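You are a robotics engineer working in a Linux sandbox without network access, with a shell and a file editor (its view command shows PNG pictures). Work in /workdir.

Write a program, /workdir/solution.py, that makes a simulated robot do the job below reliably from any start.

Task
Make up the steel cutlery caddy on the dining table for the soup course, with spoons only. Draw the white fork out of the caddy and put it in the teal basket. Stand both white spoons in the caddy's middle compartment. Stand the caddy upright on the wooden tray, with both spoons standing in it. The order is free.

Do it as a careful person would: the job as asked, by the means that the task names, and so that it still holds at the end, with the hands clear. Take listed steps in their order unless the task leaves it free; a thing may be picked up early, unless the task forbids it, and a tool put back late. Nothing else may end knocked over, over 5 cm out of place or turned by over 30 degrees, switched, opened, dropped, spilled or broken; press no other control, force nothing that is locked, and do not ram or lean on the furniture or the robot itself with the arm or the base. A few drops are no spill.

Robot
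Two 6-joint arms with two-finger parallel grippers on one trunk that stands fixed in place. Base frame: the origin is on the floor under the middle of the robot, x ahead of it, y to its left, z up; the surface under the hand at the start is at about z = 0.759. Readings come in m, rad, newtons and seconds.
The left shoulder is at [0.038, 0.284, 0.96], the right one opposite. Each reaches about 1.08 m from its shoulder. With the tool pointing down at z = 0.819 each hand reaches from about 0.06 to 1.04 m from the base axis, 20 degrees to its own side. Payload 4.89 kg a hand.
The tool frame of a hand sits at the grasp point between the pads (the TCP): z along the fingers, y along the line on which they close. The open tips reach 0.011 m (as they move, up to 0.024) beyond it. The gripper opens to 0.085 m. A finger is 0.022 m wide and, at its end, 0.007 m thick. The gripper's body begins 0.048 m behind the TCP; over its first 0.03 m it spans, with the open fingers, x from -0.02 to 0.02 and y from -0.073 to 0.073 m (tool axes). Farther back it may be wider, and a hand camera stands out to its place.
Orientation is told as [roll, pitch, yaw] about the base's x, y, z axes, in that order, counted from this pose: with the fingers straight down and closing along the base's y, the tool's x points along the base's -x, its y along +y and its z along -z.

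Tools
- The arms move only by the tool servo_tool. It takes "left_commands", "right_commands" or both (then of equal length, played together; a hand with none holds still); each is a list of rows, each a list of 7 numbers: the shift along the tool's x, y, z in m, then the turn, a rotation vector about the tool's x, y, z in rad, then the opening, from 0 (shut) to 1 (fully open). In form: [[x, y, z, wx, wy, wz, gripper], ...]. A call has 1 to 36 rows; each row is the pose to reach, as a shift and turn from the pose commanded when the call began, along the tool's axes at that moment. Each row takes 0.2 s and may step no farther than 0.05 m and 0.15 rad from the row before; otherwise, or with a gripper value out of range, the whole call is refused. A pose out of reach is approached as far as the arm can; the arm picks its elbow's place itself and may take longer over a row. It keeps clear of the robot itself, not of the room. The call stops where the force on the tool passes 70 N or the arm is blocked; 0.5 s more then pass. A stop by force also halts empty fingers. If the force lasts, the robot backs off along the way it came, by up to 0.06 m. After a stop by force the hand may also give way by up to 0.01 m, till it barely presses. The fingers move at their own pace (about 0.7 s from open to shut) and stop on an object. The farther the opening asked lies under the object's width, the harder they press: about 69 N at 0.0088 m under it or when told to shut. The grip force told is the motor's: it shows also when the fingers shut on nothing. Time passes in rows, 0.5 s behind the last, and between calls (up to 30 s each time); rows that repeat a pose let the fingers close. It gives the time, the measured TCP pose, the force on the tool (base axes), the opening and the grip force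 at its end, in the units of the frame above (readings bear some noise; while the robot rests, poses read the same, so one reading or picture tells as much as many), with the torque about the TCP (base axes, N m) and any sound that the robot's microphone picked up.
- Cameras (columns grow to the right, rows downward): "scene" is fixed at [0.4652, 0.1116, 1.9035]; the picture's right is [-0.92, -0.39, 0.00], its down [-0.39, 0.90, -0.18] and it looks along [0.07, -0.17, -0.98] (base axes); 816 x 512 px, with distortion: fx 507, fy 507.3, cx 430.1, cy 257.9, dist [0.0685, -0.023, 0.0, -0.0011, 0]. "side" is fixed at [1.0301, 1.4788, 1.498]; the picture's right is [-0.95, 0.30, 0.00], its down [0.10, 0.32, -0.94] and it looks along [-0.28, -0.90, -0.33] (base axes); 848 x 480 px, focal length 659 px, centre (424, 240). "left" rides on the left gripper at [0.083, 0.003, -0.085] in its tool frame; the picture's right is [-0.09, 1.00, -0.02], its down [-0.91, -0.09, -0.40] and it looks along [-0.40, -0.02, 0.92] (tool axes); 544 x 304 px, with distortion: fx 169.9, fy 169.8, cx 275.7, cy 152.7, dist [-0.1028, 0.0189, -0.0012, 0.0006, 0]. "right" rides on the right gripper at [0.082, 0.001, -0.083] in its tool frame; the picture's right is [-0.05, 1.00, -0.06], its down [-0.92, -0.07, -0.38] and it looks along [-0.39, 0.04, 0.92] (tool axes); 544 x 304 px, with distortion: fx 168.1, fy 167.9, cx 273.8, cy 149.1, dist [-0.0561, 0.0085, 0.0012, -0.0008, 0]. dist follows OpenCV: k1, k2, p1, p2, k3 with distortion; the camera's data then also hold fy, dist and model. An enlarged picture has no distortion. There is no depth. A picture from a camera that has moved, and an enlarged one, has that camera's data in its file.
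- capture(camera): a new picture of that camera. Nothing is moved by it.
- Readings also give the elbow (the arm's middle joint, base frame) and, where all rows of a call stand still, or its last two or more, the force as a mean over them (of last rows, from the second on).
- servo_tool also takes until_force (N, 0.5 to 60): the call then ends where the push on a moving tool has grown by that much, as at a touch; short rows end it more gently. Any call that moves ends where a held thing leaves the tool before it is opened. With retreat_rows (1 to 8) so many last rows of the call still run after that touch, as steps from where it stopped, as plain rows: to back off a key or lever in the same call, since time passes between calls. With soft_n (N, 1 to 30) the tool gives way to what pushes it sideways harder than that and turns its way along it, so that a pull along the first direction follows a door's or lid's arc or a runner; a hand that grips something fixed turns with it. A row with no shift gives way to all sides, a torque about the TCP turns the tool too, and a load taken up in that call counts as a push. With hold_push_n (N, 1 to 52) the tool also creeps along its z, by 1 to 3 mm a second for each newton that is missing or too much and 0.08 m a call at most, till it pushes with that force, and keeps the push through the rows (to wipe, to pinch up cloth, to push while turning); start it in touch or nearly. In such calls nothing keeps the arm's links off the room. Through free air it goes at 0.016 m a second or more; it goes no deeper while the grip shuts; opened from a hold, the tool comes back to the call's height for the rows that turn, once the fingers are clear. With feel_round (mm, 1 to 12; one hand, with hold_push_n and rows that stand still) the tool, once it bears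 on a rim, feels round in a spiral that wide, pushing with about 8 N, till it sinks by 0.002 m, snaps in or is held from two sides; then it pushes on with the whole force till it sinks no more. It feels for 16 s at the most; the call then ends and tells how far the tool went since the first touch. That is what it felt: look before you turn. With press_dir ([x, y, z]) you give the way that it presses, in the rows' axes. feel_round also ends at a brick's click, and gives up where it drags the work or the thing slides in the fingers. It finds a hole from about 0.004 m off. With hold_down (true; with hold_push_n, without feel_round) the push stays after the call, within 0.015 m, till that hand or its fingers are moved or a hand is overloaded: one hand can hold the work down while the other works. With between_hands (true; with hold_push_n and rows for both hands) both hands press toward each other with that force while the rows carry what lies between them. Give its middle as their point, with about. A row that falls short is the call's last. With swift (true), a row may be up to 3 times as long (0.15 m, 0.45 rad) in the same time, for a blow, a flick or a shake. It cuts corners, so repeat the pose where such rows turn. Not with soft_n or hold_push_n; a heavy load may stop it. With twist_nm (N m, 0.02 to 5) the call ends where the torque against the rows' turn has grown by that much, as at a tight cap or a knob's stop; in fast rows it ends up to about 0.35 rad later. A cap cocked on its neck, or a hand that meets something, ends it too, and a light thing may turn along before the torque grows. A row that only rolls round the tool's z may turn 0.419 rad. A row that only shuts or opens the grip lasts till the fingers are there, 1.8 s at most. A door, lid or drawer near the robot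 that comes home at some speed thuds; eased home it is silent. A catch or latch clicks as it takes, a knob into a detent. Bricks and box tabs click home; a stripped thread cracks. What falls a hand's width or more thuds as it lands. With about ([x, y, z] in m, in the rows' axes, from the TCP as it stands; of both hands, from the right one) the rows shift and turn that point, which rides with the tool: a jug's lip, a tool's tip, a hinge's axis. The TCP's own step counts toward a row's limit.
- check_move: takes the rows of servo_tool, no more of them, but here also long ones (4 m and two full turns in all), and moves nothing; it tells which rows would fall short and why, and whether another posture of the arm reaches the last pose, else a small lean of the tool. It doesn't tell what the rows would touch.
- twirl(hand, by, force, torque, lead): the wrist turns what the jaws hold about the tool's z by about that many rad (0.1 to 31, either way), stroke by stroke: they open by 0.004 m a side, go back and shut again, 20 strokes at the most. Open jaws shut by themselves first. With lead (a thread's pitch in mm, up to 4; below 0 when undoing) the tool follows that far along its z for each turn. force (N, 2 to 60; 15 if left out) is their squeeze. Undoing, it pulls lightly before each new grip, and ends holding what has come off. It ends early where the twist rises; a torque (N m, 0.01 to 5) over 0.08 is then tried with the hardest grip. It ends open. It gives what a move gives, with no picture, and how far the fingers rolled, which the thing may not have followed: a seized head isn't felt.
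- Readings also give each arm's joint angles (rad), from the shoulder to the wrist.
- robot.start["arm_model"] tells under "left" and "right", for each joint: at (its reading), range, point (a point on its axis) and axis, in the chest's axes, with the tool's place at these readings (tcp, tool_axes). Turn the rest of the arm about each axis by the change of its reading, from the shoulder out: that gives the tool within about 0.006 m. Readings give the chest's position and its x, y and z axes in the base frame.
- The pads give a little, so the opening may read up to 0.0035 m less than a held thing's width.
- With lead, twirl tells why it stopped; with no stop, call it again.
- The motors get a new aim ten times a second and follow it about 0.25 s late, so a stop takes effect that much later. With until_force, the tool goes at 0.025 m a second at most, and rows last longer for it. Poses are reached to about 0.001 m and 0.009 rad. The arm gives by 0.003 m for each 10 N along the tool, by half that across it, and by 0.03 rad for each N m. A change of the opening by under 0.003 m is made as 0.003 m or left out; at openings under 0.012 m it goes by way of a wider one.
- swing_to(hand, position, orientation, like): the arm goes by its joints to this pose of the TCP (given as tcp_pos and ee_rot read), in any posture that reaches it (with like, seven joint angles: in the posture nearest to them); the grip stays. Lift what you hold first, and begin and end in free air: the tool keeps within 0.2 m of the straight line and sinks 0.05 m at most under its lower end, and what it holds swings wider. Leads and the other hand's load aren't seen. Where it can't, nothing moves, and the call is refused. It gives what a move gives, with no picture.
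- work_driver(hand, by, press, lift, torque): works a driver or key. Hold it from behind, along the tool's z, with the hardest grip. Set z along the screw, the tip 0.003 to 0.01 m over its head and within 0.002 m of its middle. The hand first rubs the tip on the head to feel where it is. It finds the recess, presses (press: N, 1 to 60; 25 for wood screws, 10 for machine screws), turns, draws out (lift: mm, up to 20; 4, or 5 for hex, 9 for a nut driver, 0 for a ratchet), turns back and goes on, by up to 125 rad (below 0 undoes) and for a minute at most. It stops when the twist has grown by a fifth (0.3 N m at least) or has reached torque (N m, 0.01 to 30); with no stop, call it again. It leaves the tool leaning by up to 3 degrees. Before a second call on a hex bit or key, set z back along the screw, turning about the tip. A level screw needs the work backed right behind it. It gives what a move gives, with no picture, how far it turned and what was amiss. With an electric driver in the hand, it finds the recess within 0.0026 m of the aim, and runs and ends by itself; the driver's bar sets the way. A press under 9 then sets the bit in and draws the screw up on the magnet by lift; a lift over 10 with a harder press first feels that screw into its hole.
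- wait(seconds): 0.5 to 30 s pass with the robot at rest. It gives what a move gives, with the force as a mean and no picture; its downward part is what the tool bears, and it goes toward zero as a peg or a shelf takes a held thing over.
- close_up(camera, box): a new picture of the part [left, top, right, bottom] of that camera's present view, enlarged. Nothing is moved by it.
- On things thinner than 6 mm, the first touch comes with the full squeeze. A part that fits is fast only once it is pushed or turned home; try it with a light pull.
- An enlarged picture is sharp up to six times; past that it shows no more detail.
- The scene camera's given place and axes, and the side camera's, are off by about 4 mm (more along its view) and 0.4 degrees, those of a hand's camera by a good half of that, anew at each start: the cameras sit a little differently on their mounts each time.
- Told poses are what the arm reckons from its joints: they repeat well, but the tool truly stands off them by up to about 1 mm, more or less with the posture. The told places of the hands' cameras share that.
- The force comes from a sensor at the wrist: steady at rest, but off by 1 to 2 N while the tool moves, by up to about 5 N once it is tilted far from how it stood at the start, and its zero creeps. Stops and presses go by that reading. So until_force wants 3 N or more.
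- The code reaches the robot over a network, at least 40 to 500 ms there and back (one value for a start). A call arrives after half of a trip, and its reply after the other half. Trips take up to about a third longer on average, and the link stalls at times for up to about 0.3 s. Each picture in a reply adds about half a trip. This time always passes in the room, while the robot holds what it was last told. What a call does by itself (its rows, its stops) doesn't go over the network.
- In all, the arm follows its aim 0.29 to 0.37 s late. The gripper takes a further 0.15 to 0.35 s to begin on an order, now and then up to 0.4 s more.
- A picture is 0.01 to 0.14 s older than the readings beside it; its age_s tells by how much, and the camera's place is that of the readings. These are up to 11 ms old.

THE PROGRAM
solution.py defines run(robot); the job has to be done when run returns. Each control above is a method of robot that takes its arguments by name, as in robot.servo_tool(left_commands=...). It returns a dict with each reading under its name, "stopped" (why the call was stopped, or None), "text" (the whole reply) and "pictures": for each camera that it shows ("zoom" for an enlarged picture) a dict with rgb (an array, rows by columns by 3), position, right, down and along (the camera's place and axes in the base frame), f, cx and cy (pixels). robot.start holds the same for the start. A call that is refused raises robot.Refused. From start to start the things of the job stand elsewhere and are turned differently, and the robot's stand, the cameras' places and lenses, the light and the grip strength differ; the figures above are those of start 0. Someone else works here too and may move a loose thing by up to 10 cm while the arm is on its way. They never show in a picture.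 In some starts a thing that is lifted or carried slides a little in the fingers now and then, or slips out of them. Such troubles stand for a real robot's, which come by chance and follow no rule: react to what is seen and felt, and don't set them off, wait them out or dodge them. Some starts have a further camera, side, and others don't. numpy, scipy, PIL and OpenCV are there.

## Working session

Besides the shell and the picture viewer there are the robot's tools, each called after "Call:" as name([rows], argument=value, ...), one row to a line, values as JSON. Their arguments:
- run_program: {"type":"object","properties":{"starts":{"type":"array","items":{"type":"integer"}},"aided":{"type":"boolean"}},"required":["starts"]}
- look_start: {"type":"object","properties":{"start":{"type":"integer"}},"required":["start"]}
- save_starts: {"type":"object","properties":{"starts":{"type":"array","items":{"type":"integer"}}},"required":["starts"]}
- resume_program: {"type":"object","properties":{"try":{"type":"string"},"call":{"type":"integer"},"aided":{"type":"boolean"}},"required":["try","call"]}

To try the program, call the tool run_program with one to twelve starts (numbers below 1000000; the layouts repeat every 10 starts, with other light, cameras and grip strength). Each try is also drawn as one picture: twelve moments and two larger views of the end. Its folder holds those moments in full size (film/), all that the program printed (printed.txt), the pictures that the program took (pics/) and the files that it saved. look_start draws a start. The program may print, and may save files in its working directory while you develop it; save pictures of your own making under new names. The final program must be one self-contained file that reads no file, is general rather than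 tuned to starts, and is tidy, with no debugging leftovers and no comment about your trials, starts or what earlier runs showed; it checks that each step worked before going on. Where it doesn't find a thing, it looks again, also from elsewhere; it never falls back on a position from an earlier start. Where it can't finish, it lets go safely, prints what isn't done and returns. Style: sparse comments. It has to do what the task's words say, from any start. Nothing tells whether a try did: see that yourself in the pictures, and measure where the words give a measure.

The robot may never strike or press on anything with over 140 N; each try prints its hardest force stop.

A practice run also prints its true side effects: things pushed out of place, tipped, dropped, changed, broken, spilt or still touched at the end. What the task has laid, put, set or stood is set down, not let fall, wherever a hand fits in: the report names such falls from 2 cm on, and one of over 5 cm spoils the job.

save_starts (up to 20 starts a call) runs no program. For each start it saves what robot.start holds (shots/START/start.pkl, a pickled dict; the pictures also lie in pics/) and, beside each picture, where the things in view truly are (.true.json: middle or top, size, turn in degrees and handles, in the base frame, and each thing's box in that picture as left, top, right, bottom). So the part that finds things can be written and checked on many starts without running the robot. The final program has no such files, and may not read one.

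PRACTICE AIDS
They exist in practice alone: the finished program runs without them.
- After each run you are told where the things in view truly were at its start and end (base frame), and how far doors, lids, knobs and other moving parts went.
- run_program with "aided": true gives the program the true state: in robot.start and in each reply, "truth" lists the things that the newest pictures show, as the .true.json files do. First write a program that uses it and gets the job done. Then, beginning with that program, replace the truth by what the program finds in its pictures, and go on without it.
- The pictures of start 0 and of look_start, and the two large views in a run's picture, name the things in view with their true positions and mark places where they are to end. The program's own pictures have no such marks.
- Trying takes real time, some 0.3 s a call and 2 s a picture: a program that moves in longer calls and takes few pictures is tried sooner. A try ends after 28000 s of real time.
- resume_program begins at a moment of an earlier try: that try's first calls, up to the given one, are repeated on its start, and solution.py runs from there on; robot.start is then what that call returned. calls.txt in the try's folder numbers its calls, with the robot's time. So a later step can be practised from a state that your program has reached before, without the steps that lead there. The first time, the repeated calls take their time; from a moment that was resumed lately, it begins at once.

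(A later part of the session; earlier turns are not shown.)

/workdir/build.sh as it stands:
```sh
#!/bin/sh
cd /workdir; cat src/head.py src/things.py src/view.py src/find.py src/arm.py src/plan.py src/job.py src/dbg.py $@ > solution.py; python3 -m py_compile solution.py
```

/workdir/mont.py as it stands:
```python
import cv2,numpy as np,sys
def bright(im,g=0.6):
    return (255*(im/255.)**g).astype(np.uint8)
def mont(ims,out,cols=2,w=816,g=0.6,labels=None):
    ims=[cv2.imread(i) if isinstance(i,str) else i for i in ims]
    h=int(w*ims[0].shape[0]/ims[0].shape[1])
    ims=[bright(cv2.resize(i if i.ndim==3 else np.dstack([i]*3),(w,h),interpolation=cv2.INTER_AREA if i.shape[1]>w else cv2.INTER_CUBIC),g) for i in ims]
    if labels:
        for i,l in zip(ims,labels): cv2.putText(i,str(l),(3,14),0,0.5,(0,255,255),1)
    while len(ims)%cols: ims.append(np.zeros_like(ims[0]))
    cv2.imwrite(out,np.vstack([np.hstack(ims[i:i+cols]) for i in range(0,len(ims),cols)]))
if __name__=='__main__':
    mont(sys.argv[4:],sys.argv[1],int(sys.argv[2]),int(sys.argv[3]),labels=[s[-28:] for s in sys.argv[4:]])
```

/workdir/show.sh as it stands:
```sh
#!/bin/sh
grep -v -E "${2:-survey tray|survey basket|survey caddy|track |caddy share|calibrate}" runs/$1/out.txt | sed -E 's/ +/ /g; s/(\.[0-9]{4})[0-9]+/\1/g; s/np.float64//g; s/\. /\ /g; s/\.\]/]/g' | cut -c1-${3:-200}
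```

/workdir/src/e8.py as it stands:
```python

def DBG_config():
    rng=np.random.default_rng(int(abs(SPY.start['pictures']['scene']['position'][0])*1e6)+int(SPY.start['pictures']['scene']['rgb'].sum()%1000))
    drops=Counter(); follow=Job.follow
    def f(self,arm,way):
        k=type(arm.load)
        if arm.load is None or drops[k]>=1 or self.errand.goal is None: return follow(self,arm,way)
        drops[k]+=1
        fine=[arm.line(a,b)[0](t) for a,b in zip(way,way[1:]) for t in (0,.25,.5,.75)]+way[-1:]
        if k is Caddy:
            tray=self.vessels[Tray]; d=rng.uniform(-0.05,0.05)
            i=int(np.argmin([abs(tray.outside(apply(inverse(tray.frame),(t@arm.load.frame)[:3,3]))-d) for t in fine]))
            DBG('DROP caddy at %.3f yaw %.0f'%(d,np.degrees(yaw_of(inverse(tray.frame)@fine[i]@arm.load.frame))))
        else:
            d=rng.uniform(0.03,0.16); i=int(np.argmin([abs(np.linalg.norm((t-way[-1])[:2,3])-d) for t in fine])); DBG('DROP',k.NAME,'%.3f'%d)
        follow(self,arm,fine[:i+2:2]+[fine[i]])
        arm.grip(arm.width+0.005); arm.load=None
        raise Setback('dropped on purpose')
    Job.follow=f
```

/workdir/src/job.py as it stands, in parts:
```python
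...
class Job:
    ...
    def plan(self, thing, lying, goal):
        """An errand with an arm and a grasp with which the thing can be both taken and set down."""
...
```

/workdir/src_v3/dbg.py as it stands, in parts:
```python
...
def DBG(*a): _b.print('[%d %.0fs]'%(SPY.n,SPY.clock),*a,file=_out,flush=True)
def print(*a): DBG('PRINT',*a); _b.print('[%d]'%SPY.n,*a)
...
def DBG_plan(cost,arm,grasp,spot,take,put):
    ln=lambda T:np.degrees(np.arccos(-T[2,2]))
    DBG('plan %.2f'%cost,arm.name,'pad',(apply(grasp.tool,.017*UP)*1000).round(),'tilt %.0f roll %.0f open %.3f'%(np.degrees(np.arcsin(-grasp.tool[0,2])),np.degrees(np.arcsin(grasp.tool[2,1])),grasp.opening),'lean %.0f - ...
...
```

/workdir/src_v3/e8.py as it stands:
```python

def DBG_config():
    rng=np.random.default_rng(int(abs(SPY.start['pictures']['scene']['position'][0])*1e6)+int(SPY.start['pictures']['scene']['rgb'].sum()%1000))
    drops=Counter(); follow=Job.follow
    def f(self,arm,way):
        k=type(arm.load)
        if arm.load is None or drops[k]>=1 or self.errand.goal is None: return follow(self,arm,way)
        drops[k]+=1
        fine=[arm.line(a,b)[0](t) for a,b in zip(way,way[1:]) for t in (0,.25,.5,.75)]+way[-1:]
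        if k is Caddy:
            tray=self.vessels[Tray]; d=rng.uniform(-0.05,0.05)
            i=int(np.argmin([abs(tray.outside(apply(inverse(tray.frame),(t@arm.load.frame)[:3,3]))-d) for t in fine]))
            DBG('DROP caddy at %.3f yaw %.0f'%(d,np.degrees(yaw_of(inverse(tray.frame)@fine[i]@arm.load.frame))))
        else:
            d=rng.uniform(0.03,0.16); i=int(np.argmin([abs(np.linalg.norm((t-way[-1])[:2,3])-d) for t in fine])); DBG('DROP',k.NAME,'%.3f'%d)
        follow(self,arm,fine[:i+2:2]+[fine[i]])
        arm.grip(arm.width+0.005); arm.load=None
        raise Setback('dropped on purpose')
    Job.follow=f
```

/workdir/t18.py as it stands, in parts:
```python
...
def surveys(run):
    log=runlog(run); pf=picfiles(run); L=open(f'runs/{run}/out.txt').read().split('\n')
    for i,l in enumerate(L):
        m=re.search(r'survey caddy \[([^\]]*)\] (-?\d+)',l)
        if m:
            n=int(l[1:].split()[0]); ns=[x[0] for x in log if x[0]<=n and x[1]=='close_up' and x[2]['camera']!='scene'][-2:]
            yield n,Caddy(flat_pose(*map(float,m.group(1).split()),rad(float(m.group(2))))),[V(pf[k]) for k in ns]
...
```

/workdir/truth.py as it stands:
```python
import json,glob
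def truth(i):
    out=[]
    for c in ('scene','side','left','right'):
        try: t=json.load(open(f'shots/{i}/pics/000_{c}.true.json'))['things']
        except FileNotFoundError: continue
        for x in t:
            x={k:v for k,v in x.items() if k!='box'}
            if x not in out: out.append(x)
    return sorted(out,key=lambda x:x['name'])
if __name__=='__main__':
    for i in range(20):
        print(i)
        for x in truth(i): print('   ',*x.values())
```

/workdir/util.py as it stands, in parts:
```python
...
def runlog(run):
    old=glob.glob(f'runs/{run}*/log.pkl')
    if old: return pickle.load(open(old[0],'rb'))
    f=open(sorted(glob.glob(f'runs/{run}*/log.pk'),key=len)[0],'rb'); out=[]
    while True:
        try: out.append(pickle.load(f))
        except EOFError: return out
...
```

```bash
cd /workdir && cat > src/e9.py <<'EOF'

_drops=DBG_config
def DBG_config():
    if SPY.start['pictures']['scene']['rgb'].sum()%5>1: return _drops()
    seen=set(); plan=Job.plan
    def p(self,thing,lying,goal):
        if goal in (Basket,Tray) and goal not in seen:
            seen.add(goal); DBG('FORCED RELAY'); return None
        return plan(self,thing,lying,goal)
    Job.plan=p
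EOF
sed -i 's/ln=lambda T:np.degrees(np.arccos(-T\[2,2\]))/ln=lambda T:np.degrees(np.arccos(min(1,-T[2,2])))/' src/dbg.py; ./build.sh src/e8.py src/e9.py
```

```text
(no output)
```

Call:
run_program(starts=[150,151,152,153,154,155,156,157,158,159], aided=true)

```text
start 150: the program ran to its end; ended at 582 s after 304 calls; force stops 0; side effects: none; picture: runs/020_start150/film.png
truly, at the start (base frame, m): plastic fork middle [0.586, -0.031, 0.847], turned -11.0 degrees; slotted basket middle [0.442, -0.295, 0.817], turned 130.0 degrees; plastic spoon middle [0.293, -0.051, 0.765], turned -99.0 degrees; middle caddy compartment top [0.596, 0.03, 0.769], turned -116.0 degrees; plastic spoon middle [0.419, 0.171, 0.765], turned -139.0 degrees; cutlery caddy middle [0.596, 0.03, 0.822], turned -116.0 degrees; tray top [0.861, 0.034, 0.768], turned 89.0 degrees
truly, at the end (base frame, m): plastic fork middle [0.427, -0.273, 0.769], turned -16.0 degrees; slotted basket middle [0.441, -0.295, 0.817], turned 131.0 degrees; plastic spoon middle [0.869, 0.054, 0.849], turned -1.0 degrees; middle caddy compartment top [0.862, 0.068, 0.777], turned 179.0 degrees; plastic spoon middle [0.855, 0.068, 0.849], turned -179.0 degrees; cutlery caddy middle [0.862, 0.068, 0.83], turned 179.0 degrees; tray top [0.861, 0.034, 0.768], turned 89.0 degrees
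[304] Done.

start 151: the program ran to its end; ended at 790 s after 412 calls; force stops 0; side effects: none; picture: runs/020_start151/film.png
truly, at the start (base frame, m): plastic fork middle [0.849, -0.08, 0.848], turned -43.0 degrees; slotted basket middle [0.925, -0.308, 0.817], turned -144.0 degrees; plastic spoon middle [0.522, -0.045, 0.765], turned 142.0 degrees; middle caddy compartment top [0.874, -0.023, 0.769], turned -134.0 degrees; plastic spoon middle [0.701, 0.097, 0.765], turned 136.0 degrees; cutlery caddy middle [0.874, -0.023, 0.822], turned -134.0 degrees; tray top [1.022, 0.229, 0.769], turned -51.0 degrees
truly, at the end (base frame, m): plastic fork middle [0.938, -0.298, 0.77], turned -175.0 degrees; slotted basket middle [0.927, -0.308, 0.817], turned -145.0 degrees; plastic spoon middle [0.921, 0.341, 0.849], turned -95.0 degrees; middle caddy compartment top [0.934, 0.341, 0.779], turned -141.0 degrees; plastic spoon middle [0.923, 0.33, 0.846], turned -43.0 degrees; cutlery caddy middle [0.934, 0.341, 0.832], turned -141.0 degrees; tray top [1.023, 0.229, 0.769], turned -51.0 degrees
[33] Looking again: dropped on purpose.
[120] Looking again: dropped on purpose.
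[242] Looking again: the spoon has slipped out of the fingers.
[359] Looking again: the caddy has slipped out of the fingers.
[412] Done.

start 152: the program ran to its end; ended at 792 s after 413 calls; force stops 0; side effects: none; picture: runs/020_start152/film.png
truly, at the start (base frame, m): plastic fork middle [0.81, -0.191, 0.851], turned 70.0 degrees; slotted basket middle [0.331, -0.214, 0.82], turned 85.0 degrees; plastic spoon middle [0.551, -0.154, 0.768], turned 89.0 degrees; middle caddy compartment top [0.748, -0.19, 0.772], turned -21.0 degrees; plastic spoon middle [0.495, 0.061, 0.768], turned -133.0 degrees; cutlery caddy middle [0.748, -0.19, 0.825], turned -21.0 degrees; tray top [1.022, -0.074, 0.771], turned -90.0 degrees
truly, at the end (base frame, m): plastic fork middle [0.328, -0.236, 0.77], turned 50.0 degrees; slotted basket middle [0.33, -0.214, 0.82], turned 85.0 degrees; plastic spoon middle [0.962, -0.163, 0.864], turned 133.0 degrees; middle caddy compartment top [0.947, -0.165, 0.8], turned 32.0 degrees; plastic spoon middle [0.966, -0.161, 0.862], turned -16.0 degrees; cutlery caddy middle [0.958, -0.165, 0.852], turned 32.0 degrees; tray top [1.021, -0.073, 0.771], turned -90.0 degrees
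[32] Looking again: dropped on purpose.
[116] Looking again: dropped on purpose.
[144] Looking again: the fingers met something on their way to the spoon.
[175] Looking again: the fingers met something on their way to the spoon.
[338] Looking again: dropped on purpose.
[385] No caddy is found that a hand can take now.
[398] No caddy is found that a hand can take now.
[413] Not done: the caddy does not stand on the tray.

start 153: the program ran to its end; ended at 1028 s after 505 calls; force stops 0; side effects: none; picture: runs/020_start153/film.png
truly, at the start (base frame, m): plastic fork middle [0.675, 0.169, 0.843], turned -98.0 degrees; slotted basket middle [0.488, -0.309, 0.813], turned 148.0 degrees; plastic spoon middle [0.564, -0.16, 0.761], turned 169.0 degrees; middle caddy compartment top [0.736, 0.177, 0.765], turned 170.0 degrees; plastic spoon middle [0.423, 0.044, 0.761], turned -115.0 degrees; cutlery caddy middle [0.736, 0.177, 0.818], turned 170.0 degrees; tray top [0.971, -0.19, 0.764], turned 171.0 degrees
truly, at the end (base frame, m): plastic fork middle [0.507, -0.321, 0.766], turned -180.0 degrees; slotted basket middle [0.489, -0.308, 0.813], turned 148.0 degrees; plastic spoon middle [0.956, -0.177, 0.846], turned 74.0 degrees; middle caddy compartment top [0.935, -0.182, 0.774], turned -98.0 degrees; plastic spoon middle [0.934, -0.174, 0.846], turned 86.0 degrees; cutlery caddy middle [0.935, -0.182, 0.827], turned -98.0 degrees; tray top [0.971, -0.19, 0.764], turned 171.0 degrees
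[221] Looking again: the fingers did not close on the spoon as they should.
[296] Looking again: the left arm did not get through: stopped in row 11 (left hand): the held thing left the tool; the commanded pose is now the measured one.
[377] Looking again: the fingers did not close on the spoon as they should.
[505] Done.

start 154: the program ran to its end; ended at 484 s after 233 calls; force stops 0; side effects: none; picture: runs/020_start154/film.png
truly, at the start (base frame, m): plastic fork middle [0.709, -0.155, 0.851], turned 18.0 degrees; slotted basket middle [0.528, -0.293, 0.82], turned 104.0 degrees; plastic spoon middle [0.473, 0.044, 0.769], turned -81.0 degrees; middle caddy compartment top [0.671, -0.106, 0.772], turned -72.0 degrees; plastic spoon middle [0.333, 0.13, 0.769], turned 60.0 degrees; cutlery caddy middle [0.671, -0.106, 0.825], turned -72.0 degrees; tray top [0.939, -0.056, 0.772], turned -73.0 degrees
truly, at the end (base frame, m): plastic fork middle [0.536, -0.308, 0.773], turned 72.0 degrees; slotted basket middle [0.529, -0.29, 0.82], turned 104.0 degrees; plastic spoon middle [0.942, -0.035, 0.853], turned 17.0 degrees; middle caddy compartment top [0.94, -0.055, 0.781], turned -163.0 degrees; plastic spoon middle [0.933, -0.057, 0.853], turned -166.0 degrees; cutlery caddy middle [0.94, -0.055, 0.834], turned -163.0 degrees; tray top [0.939, -0.056, 0.772], turned -73.0 degrees
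[17] No fork is found that a hand can take now.
[233] Done.

start 155: the program ran to its end; ended at 667 s after 370 calls; force stops 0; side effects: none; picture: runs/020_start155/film.png
truly, at the start (base frame, m): plastic fork middle [0.635, -0.277, 0.844], turned -53.0 degrees; slotted basket middle [0.559, -0.426, 0.813], turned 15.0 degrees; plastic spoon middle [0.658, 0.089, 0.761], turned -48.0 degrees; middle caddy compartment top [0.669, -0.225, 0.765], turned -143.0 degrees; plastic spoon middle [0.382, 0.142, 0.761], turned 69.0 degrees; cutlery caddy middle [0.669, -0.225, 0.818], turned -143.0 degrees; tray top [1.02, -0.283, 0.764], turned 84.0 degrees
truly, at the end (base frame, m): plastic fork middle [0.539, -0.433, 0.765], turned -19.0 degrees; slotted basket middle [0.559, -0.426, 0.813], turned 15.0 degrees; plastic spoon middle [1.023, -0.281, 0.841], turned 91.0 degrees; middle caddy compartment top [1.019, -0.284, 0.773], turned -36.0 degrees; plastic spoon middle [1.032, -0.291, 0.841], turned 61.0 degrees; cutlery caddy middle [1.019, -0.284, 0.826], turned -36.0 degrees; tray top [1.02, -0.283, 0.764], turned 84.0 degrees
[31] Looking again: dropped on purpose.
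[158] Looking again: dropped on purpose.
[312] Looking again: dropped on purpose.
[370] Done.

start 156: the program ran to its end; ended at 849 s after 516 calls; force stops 0; side effects: caddy tipped; basket was pushed out of place; caddy was dropped, not set down; cutlery caddy was let fall 7 cm into its place; picture: runs/020_start156/film.png
truly, at the start (base frame, m): plastic fork middle [0.733, -0.066, 0.855], turned 118.0 degrees; slotted basket middle [0.427, -0.164, 0.825], turned 80.0 degrees; plastic spoon middle [0.756, 0.093, 0.773], turned -149.0 degrees; middle caddy compartment top [0.692, -0.103, 0.777], turned 22.0 degrees; plastic spoon middle [0.495, 0.227, 0.773], turned 65.0 degrees; cutlery caddy middle [0.692, -0.103, 0.83], turned 22.0 degrees; tray top [1.029, 0.056, 0.777], turned -87.0 degrees
truly, at the end (base frame, m): plastic fork middle [0.352, -0.286, 0.778], turned 101.0 degrees; slotted basket middle [0.362, -0.266, 0.825], turned 70.0 degrees; plastic spoon middle [1.044, 0.143, 0.785], turned 17.0 degrees; middle caddy compartment top [0.953, 0.122, 0.822], turned -89.0 degrees; plastic spoon middle [1.078, 0.118, 0.785], turned 12.0 degrees; cutlery caddy middle [1.006, 0.123, 0.822], turned -89.0 degrees; tray top [1.029, 0.056, 0.777], turned -87.0 degrees
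[32] Looking again: dropped on purpose.
[68] Looking again: the fork has slipped out of the fingers.
[107] Looking again: the basket is no longer where it was.
[202] Looking again: dropped on purpose.
[317] Looking again: dropped on purpose.
[383] Looking again: the caddy is not to be seen standing on the table.
[454] Looking again: the caddy is not to be seen standing on the table.
[514] Looking again: the caddy is not to be seen standing on the table.
[516] Not done: the caddy does not stand on the tray.

start 157: the program ran to its end; ended at 612 s after 394 calls; force stops 0; side effects: fork caddy was dropped, not set down; plastic fork was let fall 14 cm into its place; cutlery caddy was let fall 3 cm into its place; picture: runs/020_start157/film.png
truly, at the start (base frame, m): plastic fork middle [0.676, 0.077, 0.853], turned 85.0 degrees; slotted basket middle [0.468, -0.148, 0.822], turned 40.0 degrees; plastic spoon middle [0.567, 0.251, 0.77], turned -92.0 degrees; middle caddy compartment top [0.616, 0.062, 0.774], turned -5.0 degrees; plastic spoon middle [0.332, 0.205, 0.77], turned -86.0 degrees; cutlery caddy middle [0.616, 0.062, 0.827], turned -5.0 degrees; tray top [0.898, 0.152, 0.774], turned 100.0 degrees
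truly, at the end (base frame, m): plastic fork middle [0.565, -0.027, 0.825], turned -132.0 degrees; slotted basket middle [0.468, -0.148, 0.822], turned 40.0 degrees; plastic spoon middle [0.811, 0.116, 0.873], turned -50.0 degrees; middle caddy compartment top [0.778, 0.112, 0.812], turned 12.0 degrees; plastic spoon middle [0.819, 0.1, 0.878], turned 17.0 degrees; cutlery caddy middle [0.794, 0.115, 0.862], turned 12.0 degrees; tray top [0.898, 0.152, 0.774], turned 100.0 degrees
[33] Looking again: dropped on purpose.
[90] No fork is found that a hand can take now.
[124] Looking again: dropped on purpose.
[197] Looking again: dropped on purpose.
[250] Looking again: the caddy is no longer where it was.
[272] Looking again: the caddy is no longer where it was.
[294] Looking again: the caddy is no longer where it was.
[316] Looking again: the caddy is no longer where it was.
[376] No fork is found that a hand can take now.
[394] Not done: the fork is not in the basket; the caddy does not stand on the tray.

start 158: the program ran to its end; ended at 509 s after 295 calls; force stops 0; side effects: none; picture: runs/020_start158/film.png
truly, at the start (base frame, m): plastic fork middle [0.559, -0.409, 0.855], turned -81.0 degrees; slotted basket middle [0.346, -0.232, 0.824], turned -132.0 degrees; plastic spoon middle [0.542, 0.011, 0.772], turned 14.0 degrees; middle caddy compartment top [0.613, -0.38, 0.776], turned -172.0 degrees; plastic spoon middle [0.339, -0.021, 0.772], turned -112.0 degrees; cutlery caddy middle [0.613, -0.38, 0.829], turned -172.0 degrees; tray top [0.907, -0.264, 0.775], turned 87.0 degrees
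truly, at the end (base frame, m): plastic fork middle [0.329, -0.252, 0.776], turned 17.0 degrees; slotted basket middle [0.344, -0.232, 0.824], turned -132.0 degrees; plastic spoon middle [0.916, -0.265, 0.856], turned -4.0 degrees; middle caddy compartment top [0.909, -0.264, 0.785], turned 177.0 degrees; plastic spoon middle [0.903, -0.249, 0.856], turned 178.0 degrees; cutlery caddy middle [0.909, -0.264, 0.838], turned 177.0 degrees; tray top [0.907, -0.264, 0.775], turned 87.0 degrees
[295] Done.

start 159: the program ran to its end; ended at 647 s after 385 calls; force stops 0; side effects: none; picture: runs/020_start159/film.png
truly, at the start (base frame, m): plastic fork middle [0.823, -0.188, 0.839], turned -47.0 degrees; slotted basket middle [0.637, -0.21, 0.808], turned -51.0 degrees; plastic spoon middle [0.407, 0.061, 0.756], turned -125.0 degrees; middle caddy compartment top [0.852, -0.133, 0.76], turned -138.0 degrees; plastic spoon middle [0.488, -0.047, 0.756], turned -34.0 degrees; cutlery caddy middle [0.852, -0.133, 0.813], turned -138.0 degrees; tray top [0.81, 0.302, 0.76], turned 8.0 degrees
truly, at the end (base frame, m): plastic fork middle [0.618, -0.19, 0.761], turned -86.0 degrees; slotted basket middle [0.637, -0.209, 0.808], turned -51.0 degrees; plastic spoon middle [0.812, 0.307, 0.833], turned 149.0 degrees; middle caddy compartment top [0.811, 0.301, 0.769], turned -84.0 degrees; plastic spoon middle [0.839, 0.297, 0.841], turned -94.0 degrees; cutlery caddy middle [0.811, 0.301, 0.822], turned -84.0 degrees; tray top [0.81, 0.302, 0.76], turned 8.0 degrees
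[32] Looking again: dropped on purpose.
[112] Looking again: dropped on purpose.
[332] Looking again: dropped on purpose.
[385] Done.
```

```bash
cd /workdir && ./build.sh; grep -c "dropped on purpose" solution.py; grep -E "FORCED|DROP|EXC" runs/020*/out.txt | sed 's#runs/020_start##; s#/out.txt##' | tr '\n' '|'
```

```text
0
150:[17 20s] FORCED RELAY|150:[237 437s] FORCED RELAY|151:[30 57s] DROP fork 0.075|151:[117 222s] DROP spoon 0.072|151:[357 684s] DROP caddy at -0.019 yaw -90|152:[29 55s] DROP fork 0.115|152:[113 208s] DROP spoon 0.141|152:[335 640s] DROP caddy at -0.035 yaw 120|153:[17 21s] FORCED RELAY|153:[436 877s] FORCED RELAY|154:[17 18s] FORCED RELAY|154:[118 206s] FORCED RELAY|155:[28 50s] DROP fork 0.107|155:[155 263s] DROP spoon 0.070|155:[309 546s] DROP caddy at 0.029 yaw -90|156:[29 57s] DROP fork 0.084|156:[199 343s] DROP spoon 0.104|156:[314 559s] DROP caddy at -0.014 yaw -155|157:[30 57s] DROP fork 0.146|157:[121 171s] DROP spoon 0.030|157:[194 307s] DROP caddy at -0.027 yaw 90|158:[17 16s] FORCED RELAY|158:[229 386s] FORCED RELAY|159:[29 47s] DROP fork 0.140|159:[109 171s] DROP spoon 0.151|159:[329 531s] DROP caddy at 0.036 yaw 90|
```

```bash
cd /workdir && ./show.sh 020_start156 "survey|caddy share|calibrate|known|guesses|contents|across" | sed -n '/DROP fork/,/^\[107/p' | cut -c1-175; python3 - <<'EOF'
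from util import *
for n,k,a,r in runlog('020_start156'):
    if 90<=n<=112 and k=='servo_tool': print(n,a,r['left_tcp_pos'],r['right_tcp_pos'],r['left_width'],r['right_width'],[t['centre'] for t in r['truth'] if 'basket' in t['name'] or 'fork' in t['name']])
EOF
```

```text
[29 57s] DROP fork 0.084
[32 64s] PRINT Looking again: dropped on purpose.
[49 85s] in basket 0.9919 0.0
[52 89s] examined fork m0.79 [ 0.628 -0.032 0.779] tilt 5 up -1.00 err head[-97 0 -9] foot[161 1 15] true tilt 5
[55 92s] examined fork m0.73 [ 0.628 -0.032 0.78 ] tilt 5 up -1.00 err head[-96 1 -10] foot[162 1 13] true tilt 5
[58 98s] plan 18.11 left pad [130 0 -3] tilt 53 roll 0 open 0.038 lean 48 -> 25 slack 0.93 0.76 spot [-87 -0 7] yaw 0 elev 28 face -1
[60 106s] recheck fork m0.80 [ 0.629 -0.033 0.78 ] tilt 5 up -1.00 err head[-97 -1 -10] foot[162 -0 13] true tilt 5
[62 114s] recheck fork m0.85 [ 0.628 -0.034 0.78 ] tilt 5 up -1.00 err head[-95 -1 -10] foot[163 0 12] true tilt 5
[64 119s] at grasp False [0.7377 0.1035 0.3964] [ 2.2 0.1 -1.1]
[65 121s] gripped 0.0248 26.6 0.0252 [0.7377 0.1035 0.4964] [ 2.13 -0.02 -1.26]
[68 126s] servo_tool heard: thud | stopped in row 5 (left hand): the held thing left the tool; the commanded pose is now the measured one
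[68 126s] PRINT Looking again: the fork has slipped out of the fingers.
[84 144s] in basket 0.9761 0.0
[87 147s] examined fork m0.70 [ 0.504 -0.002 0.771] tilt 0 up 1.00 err head[ 1 -0 -1] foot[ 1 -1 -2] true tilt 0
[90 150s] examined fork m0.78 [ 0.504 -0.002 0.771] tilt -0 up 1.00 err head[ 1 -0 -1] foot[ 1 -0 -0] true tilt 0
[91 150s] plan 0.36 right pad [89 0 12] tilt 36 roll 0 open 0.022 lean 36 -> 32 slack 0.78 0.62 spot [-91 -42 5] yaw 37 elev 14 face 1
[94 160s] recheck fork m0.84 [ 0.505 -0.003 0.771] tilt -0 up 1.00 err head[-1 -1 -1] foot[-1 -1 0] true tilt 0
[96 168s] recheck fork m0.81 [ 0.505 -0.002 0.771] tilt -0 up 1.00 err head[ 0 -1 -1] foot[ 0 -1 0] true tilt 0
[98 174s] servo_tool stopped in row 8 (right hand): the force on the tool changed by as much as was asked; the commanded pose now lies on the row's line, as far along as the t
[98 174s] at grasp True [ 0.0041 -0.0312 -0.2654] [-1.2 0.4 0.8]
[100 177s] gripped 0.0092 45.9 0.0095 [ 0.1041 -0.2312 0.9346] [-0.93 0.65 0.24]
[104 183s] track right 0.23 basket [ 0.395 -0.162 0.767] 78 err [ 34.3 103.3 -0 ] 7.8deg
[105 183s] track scene 0.06 basket [ 0.422 -0.159 0.767] 79 err [ 60.7 106.1 -0.7] 8.6deg
[107 183s] PRINT Looking again: the basket is no longer where it was.
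92 {} [0.3604, 0.62, 1.1602] [0.6095, -0.0759, 0.9851] 0.0192 0.0228 [[0.51, -0.05, 0.774], [0.427, -0.164, 0.825]]
93 {} [0.3603, 0.62, 1.1602] [0.5047, -0.0025, 0.9828] 0.0192 0.0228 [[0.51, -0.05, 0.774], [0.427, -0.164, 0.825]]
95 {'until_force': 4.0} [0.3603, 0.62, 1.1602] [0.5052, -0.0039, 0.8333] 0.0192 0.0228 [[0.51, -0.05, 0.774], [0.427, -0.164, 0.825]]
97 {'until_force': 4.0} [0.3604, 0.62, 1.1602] [0.5085, -0.0295, 0.798] 0.0192 0.0228 [[0.51, -0.05, 0.774], [0.427, -0.164, 0.825]]
98 {'until_force': 3.0} [0.3604, 0.62, 1.1602] [0.5084, -0.0322, 0.7935] 0.0192 0.0228 [[0.51, -0.05, 0.774], [0.427, -0.164, 0.825]]
99 {} [0.3604, 0.62, 1.1602] [0.5084, -0.0322, 0.7936] 0.0192 0.0228 [[0.51, -0.05, 0.774], [0.427, -0.164, 0.825]]
100 {} [0.3604, 0.62, 1.1602] [0.5085, -0.0324, 0.7947] 0.0192 0.0092 [[0.511, -0.05, 0.774], [0.427, -0.164, 0.825]]
102 {} [0.3604, 0.62, 1.1602] [0.5076, -0.0325, 0.955] 0.0192 0.0092 [[0.497, -0.044, 0.932], [0.421, -0.166, 0.85]]
103 {} [0.3605, 0.6199, 1.1601] [0.4207, -0.1739, 0.9543] 0.0192 0.0092 [[0.418, -0.19, 0.932], [0.361, -0.265, 0.825]]
109 {} [0.3604, 0.6201, 1.1602] [0.5086, -0.0318, 0.9544] 0.0192 0.0092 [[0.498, -0.044, 0.932], [0.361, -0.265, 0.825]]
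111 {'until_force': 4.0} [0.3603, 0.6201, 1.1602] [0.511, -0.0323, 0.8251] 0.0192 0.0092 [[0.504, -0.046, 0.802], [0.361, -0.265, 0.825]]
112 {'until_force': 4.0} [0.3603, 0.6201, 1.1602] [0.5125, -0.0327, 0.8133] 0.0192 0.0092 [[0.51, -0.048, 0.791], [0.361, -0.265, 0.825]]
```

```bash
cd /workdir && ./show.sh 020_start153 "survey|caddy share|calibrate|known|guesses|contents|across|check_move|examined|track|gone|released|the force on" | sed -n '/^\[1[2-9][0-9] /,/^\[43[0-9]/p' | cut -c1-165
```

```text
[122 249s] recheck spoon m0.89 [ 0.402 -0.002 0.766] tilt -1 up 1.00 err head[-1 -0 0] foot[-1 0 2] true tilt 0
[124 257s] recheck spoon m0.86 [ 0.401 -0.003 0.766] tilt -1 up 1.00 err head[ 0 -0 1] foot[0 0 2] true tilt 0
[126 263s] at grasp False [-0.2115 -0.5884 -0.0834] [ 2.3 -0.4 -2.3]
[127 265s] gripped 0.0103 18.2 0.0096 [-0.2115 -0.6884 -0.0834] [ 2.22 -0.47 -2.35]
[132 274s] in hand 6 spoon m0.79 [0.754 0.174 1.024] tilt 82 up 0.14 err head[-8 1 3] foot[-7 1 -6] true tilt 78
[137 287s] lowered False -0.0023 [ 1 -1.6 1.3]
[154 310s] standing head[-28 -2 127] foot[28 0 10] spoon m0.77 [0.764 0.174 0.881] tilt 61 up 0.49 err head[-2 1 -1] foot[-2 1 -0] true tilt 61
[169 336s] plan 11.89 right pad [90 0 15] tilt 36 roll 0 open 0.023 lean 36 -> 45 slack 0.34 0.71 spot [-4 18 20] yaw 180 elev 81 face 1
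[170 336s] plan 22.55 right pad [84 0 7] tilt -0 roll 0 open 0.024 lean 0 -> 0 slack 0.31 0.73 spot [ 598 -197 754] yaw 109 elev 0 face 1
[173 349s] recheck spoon m0.89 [ 0.514 -0.15 0.766] tilt -0 up 1.00 err head[-0 -0 0] foot[-0 -0 0] true tilt 0
[175 357s] recheck spoon m0.89 [ 0.514 -0.15 0.766] tilt 0 up 1.00 err head[-1 0 0] foot[-1 0 0] true tilt 0
[177 363s] at grasp True [ 0.2847 -0.2 -0.2193] [-0.3 -0.1 0.5]
[179 367s] gripped 0.0092 19.7 0.0092 [ 0.1847 -0.4 0.1807] [-0.06 -0.32 0.05]
[183 372s] in hand 14 spoon m0.82 [ 0.556 -0.073 0.786] tilt -9 up 0.99 err head[ -3 1 -12] foot[-2 1 19] true tilt 4
[188 380s] lowered True 0.0044 [ 0.4 -0.9 -0.5]
[204 405s] standing head[-28 -2 127] foot[28 0 10] spoon m0.78 [0.764 0.174 0.881] tilt 61 up 0.49 err head[-2 1 -1] foot[-2 1 -0] true tilt 61
[211 418s] plan 7.16 left pad [88 0 16] tilt 60 roll 0 open 0.023 lean 60 -> 21 slack 0.41 0.89 spot [-4 18 10] yaw 180 elev 81 face 1
[214 426s] recheck spoon m0.90 [ 0.553 -0.07 0.765] tilt -0 up 1.00 err head[1 1 0] foot[1 0 1] true tilt 0
[216 435s] recheck spoon m0.83 [ 0.553 -0.069 0.766] tilt -1 up 1.00 err head[1 1 0] foot[ 1 -0 2] true tilt 0
[217 439s] servo_tool the left forearm leant on something, up to 16 N
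[218 442s] servo_tool the left forearm leant on something, up to 75 N | hardest press of base, trunk or arm so far: 73 N | stops so far: 1 | stopped in row 7 (left h
[218 442s] at grasp True [ 0.8997 1.711 16.5481] [ 0.4 -4.4 3.3]
[219 443s] servo_tool hardest press of base, trunk or arm so far: 73 N | stops so far: 1
[220 445s] servo_tool hardest press of base, trunk or arm so far: 73 N | stops so far: 1
[220 445s] gripped 0.0048 0.1 0.0096 [ 0.7997 1.711 17.4481] [ 0.58 -4.27 3.34]
[221 447s] servo_tool hardest press of base, trunk or arm so far: 73 N | stops so far: 1
[221 447s] PRINT Looking again: the fingers did not close on the spoon as they should.
[222 450s] servo_tool hardest press of base, trunk or arm so far: 73 N | stops so far: 1
[223 453s] servo_tool hardest press of base, trunk or arm so far: 73 N | stops so far: 1
[225 459s] servo_tool hardest press of base, trunk or arm so far: 73 N | stops so far: 1
[232 467s] servo_tool hardest press of base, trunk or arm so far: 73 N | stops so far: 1
[235 471s] servo_tool hardest press of base, trunk or arm so far: 73 N | stops so far: 1
[236 471s] standing head[-28 -2 127] foot[28 1 10] spoon m0.78 [0.764 0.174 0.882] tilt 61 up 0.49 err head[-2 1 -1] foot[-2 1 -0] true tilt 61
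[238 482s] servo_tool hardest press of base, trunk or arm so far: 73 N | stops so far: 1
[241 485s] servo_tool hardest press of base, trunk or arm so far: 73 N | stops so far: 1
[243 485s] plan 8.02 left pad [88 0 16] tilt 60 roll 0 open 0.023 lean 60 -> 21 slack 0.40 0.89 spot [-4 18 10] yaw 180 elev 81 face 1
[245 496s] servo_tool hardest press of base, trunk or arm so far: 73 N | stops so far: 1
[246 496s] plan 22.14 right pad [84 0 7] tilt -0 roll 0 open 0.024 lean 1 -> 0 slack 0.72 0.73 spot [ 597 -194 754] yaw 109 elev 0 face 1
[247 502s] servo_tool hardest press of base, trunk or arm so far: 73 N | stops so far: 1
[248 502s] recheck spoon m0.88 [ 0.554 -0.07 0.765] tilt 0 up 1.00 err head[ 0 -0 -0] foot[ 0 -1 -0] true tilt 0
[249 509s] servo_tool hardest press of base, trunk or arm so far: 73 N | stops so far: 1
[250 509s] recheck spoon m0.87 [ 0.554 -0.071 0.765] tilt 0 up 1.00 err head[-0 0 0] foot[-0 -0 -0] true tilt 0
[251 513s] servo_tool hardest press of base, trunk or arm so far: 73 N | stops so far: 1
[252 515s] at grasp True [ 0.0591 -0.0684 0.8163] [-0.6 0.1 0 ]
[253 517s] servo_tool hardest press of base, trunk or arm so far: 73 N | stops so far: 1
[254 519s] servo_tool hardest press of base, trunk or arm so far: 73 N | stops so far: 1
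[254 519s] gripped 0.0092 19.6 0.0092 [0.1591 0.0316 1.5163] [-0.8 -0.09 1.23]
[256 521s] servo_tool hardest press of base, trunk or arm so far: 73 N | stops so far: 1
[257 521s] in hand 1 spoon m0.83 [ 0.554 -0.071 0.795] tilt 1 up 1.00 err head[-1 -1 -1] foot[-1 -0 2] true tilt 2
[259 524s] servo_tool hardest press of base, trunk or arm so far: 73 N | stops so far: 1
[260 526s] servo_tool hardest press of base, trunk or arm so far: 73 N | stops so far: 1
[261 527s] servo_tool hardest press of base, trunk or arm so far: 73 N | stops so far: 1
[262 529s] lowered True 0.0011 [-0.2 -0.1 0.4]
[263 531s] servo_tool hardest press of base, trunk or arm so far: 73 N | stops so far: 1
[264 534s] servo_tool hardest press of base, trunk or arm so far: 73 N | stops so far: 1
[265 536s] servo_tool hardest press of base, trunk or arm so far: 73 N | stops so far: 1
[267 542s] servo_tool hardest press of base, trunk or arm so far: 73 N | stops so far: 1
[274 550s] servo_tool hardest press of base, trunk or arm so far: 73 N | stops so far: 1
[277 554s] servo_tool hardest press of base, trunk or arm so far: 73 N | stops so far: 1
[278 554s] standing head[-29 -2 127] foot[28 0 10] spoon m0.79 [0.764 0.175 0.881] tilt 60 up 0.49 err head[-2 2 -1] foot[-3 1 0] true tilt 61
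[280 565s] servo_tool hardest press of base, trunk or arm so far: 73 N | stops so far: 1
[283 569s] servo_tool hardest press of base, trunk or arm so far: 73 N | stops so far: 1
[285 569s] plan 7.16 left pad [88 0 16] tilt 60 roll 0 open 0.023 lean 60 -> 21 slack 0.40 0.89 spot [-4 18 10] yaw 180 elev 81 face 1
[286 573s] servo_tool hardest press of base, trunk or arm so far: 73 N | stops so far: 1
[287 577s] servo_tool hardest press of base, trunk or arm so far: 73 N | stops so far: 1
[288 577s] recheck spoon m0.89 [ 0.554 -0.07 0.766] tilt -0 up 1.00 err head[1 1 0] foot[1 0 1] true tilt 0
[289 586s] servo_tool hardest press of base, trunk or arm so far: 73 N | stops so far: 1
[290 586s] recheck spoon m0.84 [ 0.554 -0.07 0.766] tilt -0 up 1.00 err head[1 0 1] foot[1 0 2] true tilt 0
[291 590s] servo_tool hardest press of base, trunk or arm so far: 73 N | stops so far: 1
[292 592s] servo_tool the left forearm leant on something, up to 38 N | hardest press of base, trunk or arm so far: 73 N | stops so far: 1
[292 592s] at grasp False [1.2279 1.0588 3.0418] [ 0 -4.3 3.2]
[293 594s] servo_tool the left forearm leant on something, up to 41 N | hardest press of base, trunk or arm so far: 73 N | stops so far: 1
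[293 594s] gripped 0.0096 18.4 0.0096 [ 0.1279 -0.0412 2.1418] [-0.02 -4.47 5.77]
[295 598s] servo_tool hardest press of base, trunk or arm so far: 73 N | stops so far: 1
[296 601s] servo_tool heard: thud | hardest press of base, trunk or arm so far: 73 N | stops so far: 1 | stopped in row 11 (left hand): the held thing left the tool;
[296 601s] PRINT Looking again: the left arm did not get through: stopped in row 11 (left hand): the held thing left the tool; the commanded pose is now the measured
[298 605s] servo_tool hardest press of base, trunk or arm so far: 73 N | stops so far: 1
[300 613s] servo_tool hardest press of base, trunk or arm so far: 73 N | stops so far: 1
[301 616s] servo_tool hardest press of base, trunk or arm so far: 73 N | stops so far: 1
[302 619s] servo_tool hardest press of base, trunk or arm so far: 73 N | stops so far: 1
[303 621s] servo_tool the left forearm leant on something, up to 28 N | hardest press of base, trunk or arm so far: 73 N | stops so far: 1
[303 621s] lowered False -9.9999e-05 [ 0.3 -3.9 3.7]
[304 623s] servo_tool the left forearm leant on something, up to 29 N | hardest press of base, trunk or arm so far: 73 N | stops so far: 1
[305 626s] servo_tool the left forearm leant on something, up to 29 N | hardest press of base, trunk or arm so far: 73 N | stops so far: 1
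[306 629s] servo_tool hardest press of base, trunk or arm so far: 73 N | stops so far: 1
[308 634s] servo_tool hardest press of base, trunk or arm so far: 73 N | stops so far: 1
[315 642s] servo_tool hardest press of base, trunk or arm so far: 73 N | stops so far: 1
[318 646s] servo_tool hardest press of base, trunk or arm so far: 73 N | stops so far: 1
[319 646s] standing head[-29 -2 127] foot[28 0 10] spoon m0.79 [0.764 0.174 0.882] tilt 61 up 0.49 err head[-2 1 -1] foot[-2 1 -0] true tilt 61
[321 656s] servo_tool hardest press of base, trunk or arm so far: 73 N | stops so far: 1
[324 659s] servo_tool hardest press of base, trunk or arm so far: 73 N | stops so far: 1
[326 659s] plan 16.24 left pad [4 0 2] tilt 1 roll 0 open 0.029 lean 0 -> 0 slack 0.73 0.67 spot [504 61 763] yaw -58 elev 1 face -1
[327 667s] servo_tool hardest press of base, trunk or arm so far: 73 N | stops so far: 1
[328 667s] recheck spoon m0.81 [0.701 0.093 0.758] tilt 1 up -1.00 err head[-101 0 -4] foot[159 1 1] true tilt 1
[329 674s] servo_tool hardest press of base, trunk or arm so far: 73 N | stops so far: 1
[330 674s] recheck spoon m0.81 [0.7 0.093 0.759] tilt 1 up -1.00 err head[-100 0 -4] foot[160 1 1] true tilt 1
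[331 678s] servo_tool hardest press of base, trunk or arm so far: 73 N | stops so far: 1
[332 681s] at grasp True [-0.1095 -0.3807 -1.3444] [-0.2 0.2 0.4]
[333 683s] servo_tool hardest press of base, trunk or arm so far: 73 N | stops so far: 1
[334 685s] servo_tool hardest press of base, trunk or arm so far: 73 N | stops so far: 1
[334 685s] gripped 0.0137 15.4 0.0138 [ 0.2905 -0.3807 -0.5444] [-0.06 0.16 0.33]
[336 687s] servo_tool hardest press of base, trunk or arm so far: 73 N | stops so far: 1
[337 690s] servo_tool hardest press of base, trunk or arm so far: 73 N | stops so far: 1
[338 690s] in hand 3 spoon m0.80 [ 0.572 -0.047 0.785] tilt -0 up -1.00 err head[-102 0 -2] foot[158 -0 0] true tilt 1
[340 693s] servo_tool hardest press of base, trunk or arm so far: 73 N | stops so far: 1
[341 695s] servo_tool hardest press of base, trunk or arm so far: 73 N | stops so far: 1
[342 696s] servo_tool hardest press of base, trunk or arm so far: 73 N | stops so far: 1
[343 698s] lowered True 0.0019 [-0.1 -0.3 0.9]
[344 700s] servo_tool hardest press of base, trunk or arm so far: 73 N | stops so far: 1
[345 703s] servo_tool hardest press of base, trunk or arm so far: 73 N | stops so far: 1
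[346 705s] servo_tool hardest press of base, trunk or arm so far: 73 N | stops so far: 1
[348 710s] servo_tool hardest press of base, trunk or arm so far: 73 N | stops so far: 1
[355 718s] servo_tool hardest press of base, trunk or arm so far: 73 N | stops so far: 1
[358 722s] servo_tool hardest press of base, trunk or arm so far: 73 N | stops so far: 1
[359 722s] standing head[-28 -2 127] foot[28 0 10] spoon m0.78 [0.764 0.174 0.882] tilt 61 up 0.49 err head[-2 1 -1] foot[-2 1 -0] true tilt 61
[361 732s] servo_tool hardest press of base, trunk or arm so far: 73 N | stops so far: 1
[364 735s] servo_tool hardest press of base, trunk or arm so far: 73 N | stops so far: 1
[367 742s] servo_tool hardest press of base, trunk or arm so far: 73 N | stops so far: 1
[368 742s] plan 4.71 right pad [96 0 -2] tilt 49 roll 0 open 0.023 lean 48 -> 33 slack 0.93 0.77 spot [14 18 10] yaw 180 elev 82 face -1
[369 747s] servo_tool hardest press of base, trunk or arm so far: 73 N | stops so far: 1
[370 747s] recheck spoon m0.86 [ 0.573 -0.048 0.758] tilt 1 up -1.00 err head[-103 -0 -3] foot[158 -1 1] true tilt 1
[371 755s] servo_tool hardest press of base, trunk or arm so far: 73 N | stops so far: 1
[372 755s] recheck spoon m0.87 [ 0.573 -0.049 0.758] tilt 0 up -1.00 err head[-103 -0 -3] foot[157 -1 -0] true tilt 1
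[373 758s] servo_tool hardest press of base, trunk or arm so far: 73 N | stops so far: 1
[374 761s] at grasp True [ 0.3847 -0.131 -0.549 ] [ 0.7 -4 -2.7]
[375 762s] servo_tool hardest press of base, trunk or arm so far: 73 N | stops so far: 1
[376 765s] servo_tool hardest press of base, trunk or arm so far: 73 N | stops so far: 1 | stopped in row 4 (right hand): the held thing left the tool; the commanded
[376 765s] gripped 0.0 17.2 0.0096 [-0.0153 -0.431 1.151 ] [ 0.96 -3.83 -2.04]
[377 767s] servo_tool hardest press of base, trunk or arm so far: 73 N | stops so far: 1
[377 767s] PRINT Looking again: the fingers did not close on the spoon as they should.
[378 769s] servo_tool hardest press of base, trunk or arm so far: 73 N | stops so far: 1
[379 772s] servo_tool hardest press of base, trunk or arm so far: 73 N | stops so far: 1
[381 777s] servo_tool hardest press of base, trunk or arm so far: 73 N | stops so far: 1
[388 785s] servo_tool hardest press of base, trunk or arm so far: 73 N | stops so far: 1
[391 789s] servo_tool hardest press of base, trunk or arm so far: 73 N | stops so far: 1
[392 789s] standing head[-28 -2 127] foot[28 0 10] spoon m0.79 [0.764 0.175 0.881] tilt 61 up 0.49 err head[-2 2 -1] foot[-2 1 -0] true tilt 61
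[394 799s] servo_tool hardest press of base, trunk or arm so far: 73 N | stops so far: 1
[397 802s] servo_tool hardest press of base, trunk or arm so far: 73 N | stops so far: 1
[400 808s] servo_tool hardest press of base, trunk or arm so far: 73 N | stops so far: 1
[401 808s] plan 5.08 right pad [96 0 -2] tilt 49 roll 0 open 0.023 lean 48 -> 33 slack 0.77 0.77 spot [14 18 10] yaw 180 elev 82 face -1
[402 813s] servo_tool hardest press of base, trunk or arm so far: 73 N | stops so far: 1
[403 813s] recheck spoon m0.86 [ 0.558 -0.056 0.758] tilt 1 up -1.00 err head[-102 -0 -3] foot[158 0 1] true tilt 1
[404 821s] servo_tool hardest press of base, trunk or arm so far: 73 N | stops so far: 1
[405 821s] recheck spoon m0.87 [ 0.559 -0.057 0.758] tilt 0 up -1.00 err head[-103 -0 -3] foot[157 -0 -0] true tilt 1
[406 825s] servo_tool hardest press of base, trunk or arm so far: 73 N | stops so far: 1
[407 827s] at grasp True [ 0.8227 0.2459 -1.103 ] [ 0.6 -3.2 -2 ]
[408 829s] servo_tool hardest press of base, trunk or arm so far: 73 N | stops so far: 1
[409 831s] servo_tool hardest press of base, trunk or arm so far: 73 N | stops so far: 1
[409 831s] gripped 0.0103 17.7 0.0096 [ 0.6227 -0.0541 -0.103 ] [ 0.02 -3.57 -2.34]
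[411 836s] servo_tool hardest press of base, trunk or arm so far: 73 N | stops so far: 1
[412 839s] servo_tool hardest press of base, trunk or arm so far: 73 N | stops so far: 1
[414 839s] in hand 1 spoon m0.79 [0.748 0.158 1.023] tilt 82 up -0.15 err head[ -2 0 -20] foot[ 5 -0 32] true tilt 83
[416 847s] servo_tool hardest press of base, trunk or arm so far: 73 N | stops so far: 1
[417 849s] servo_tool hardest press of base, trunk or arm so far: 73 N | stops so far: 1
[418 850s] servo_tool hardest press of base, trunk or arm so far: 73 N | stops so far: 1
[419 852s] lowered True 0.0007 [-1.7 1 2.7]
[421 855s] servo_tool hardest press of base, trunk or arm so far: 73 N | stops so far: 1
[422 858s] servo_tool hardest press of base, trunk or arm so far: 73 N | stops so far: 1
[423 860s] servo_tool hardest press of base, trunk or arm so far: 73 N | stops so far: 1
[425 866s] servo_tool hardest press of base, trunk or arm so far: 73 N | stops so far: 1
[432 873s] servo_tool hardest press of base, trunk or arm so far: 73 N | stops so far: 1
```

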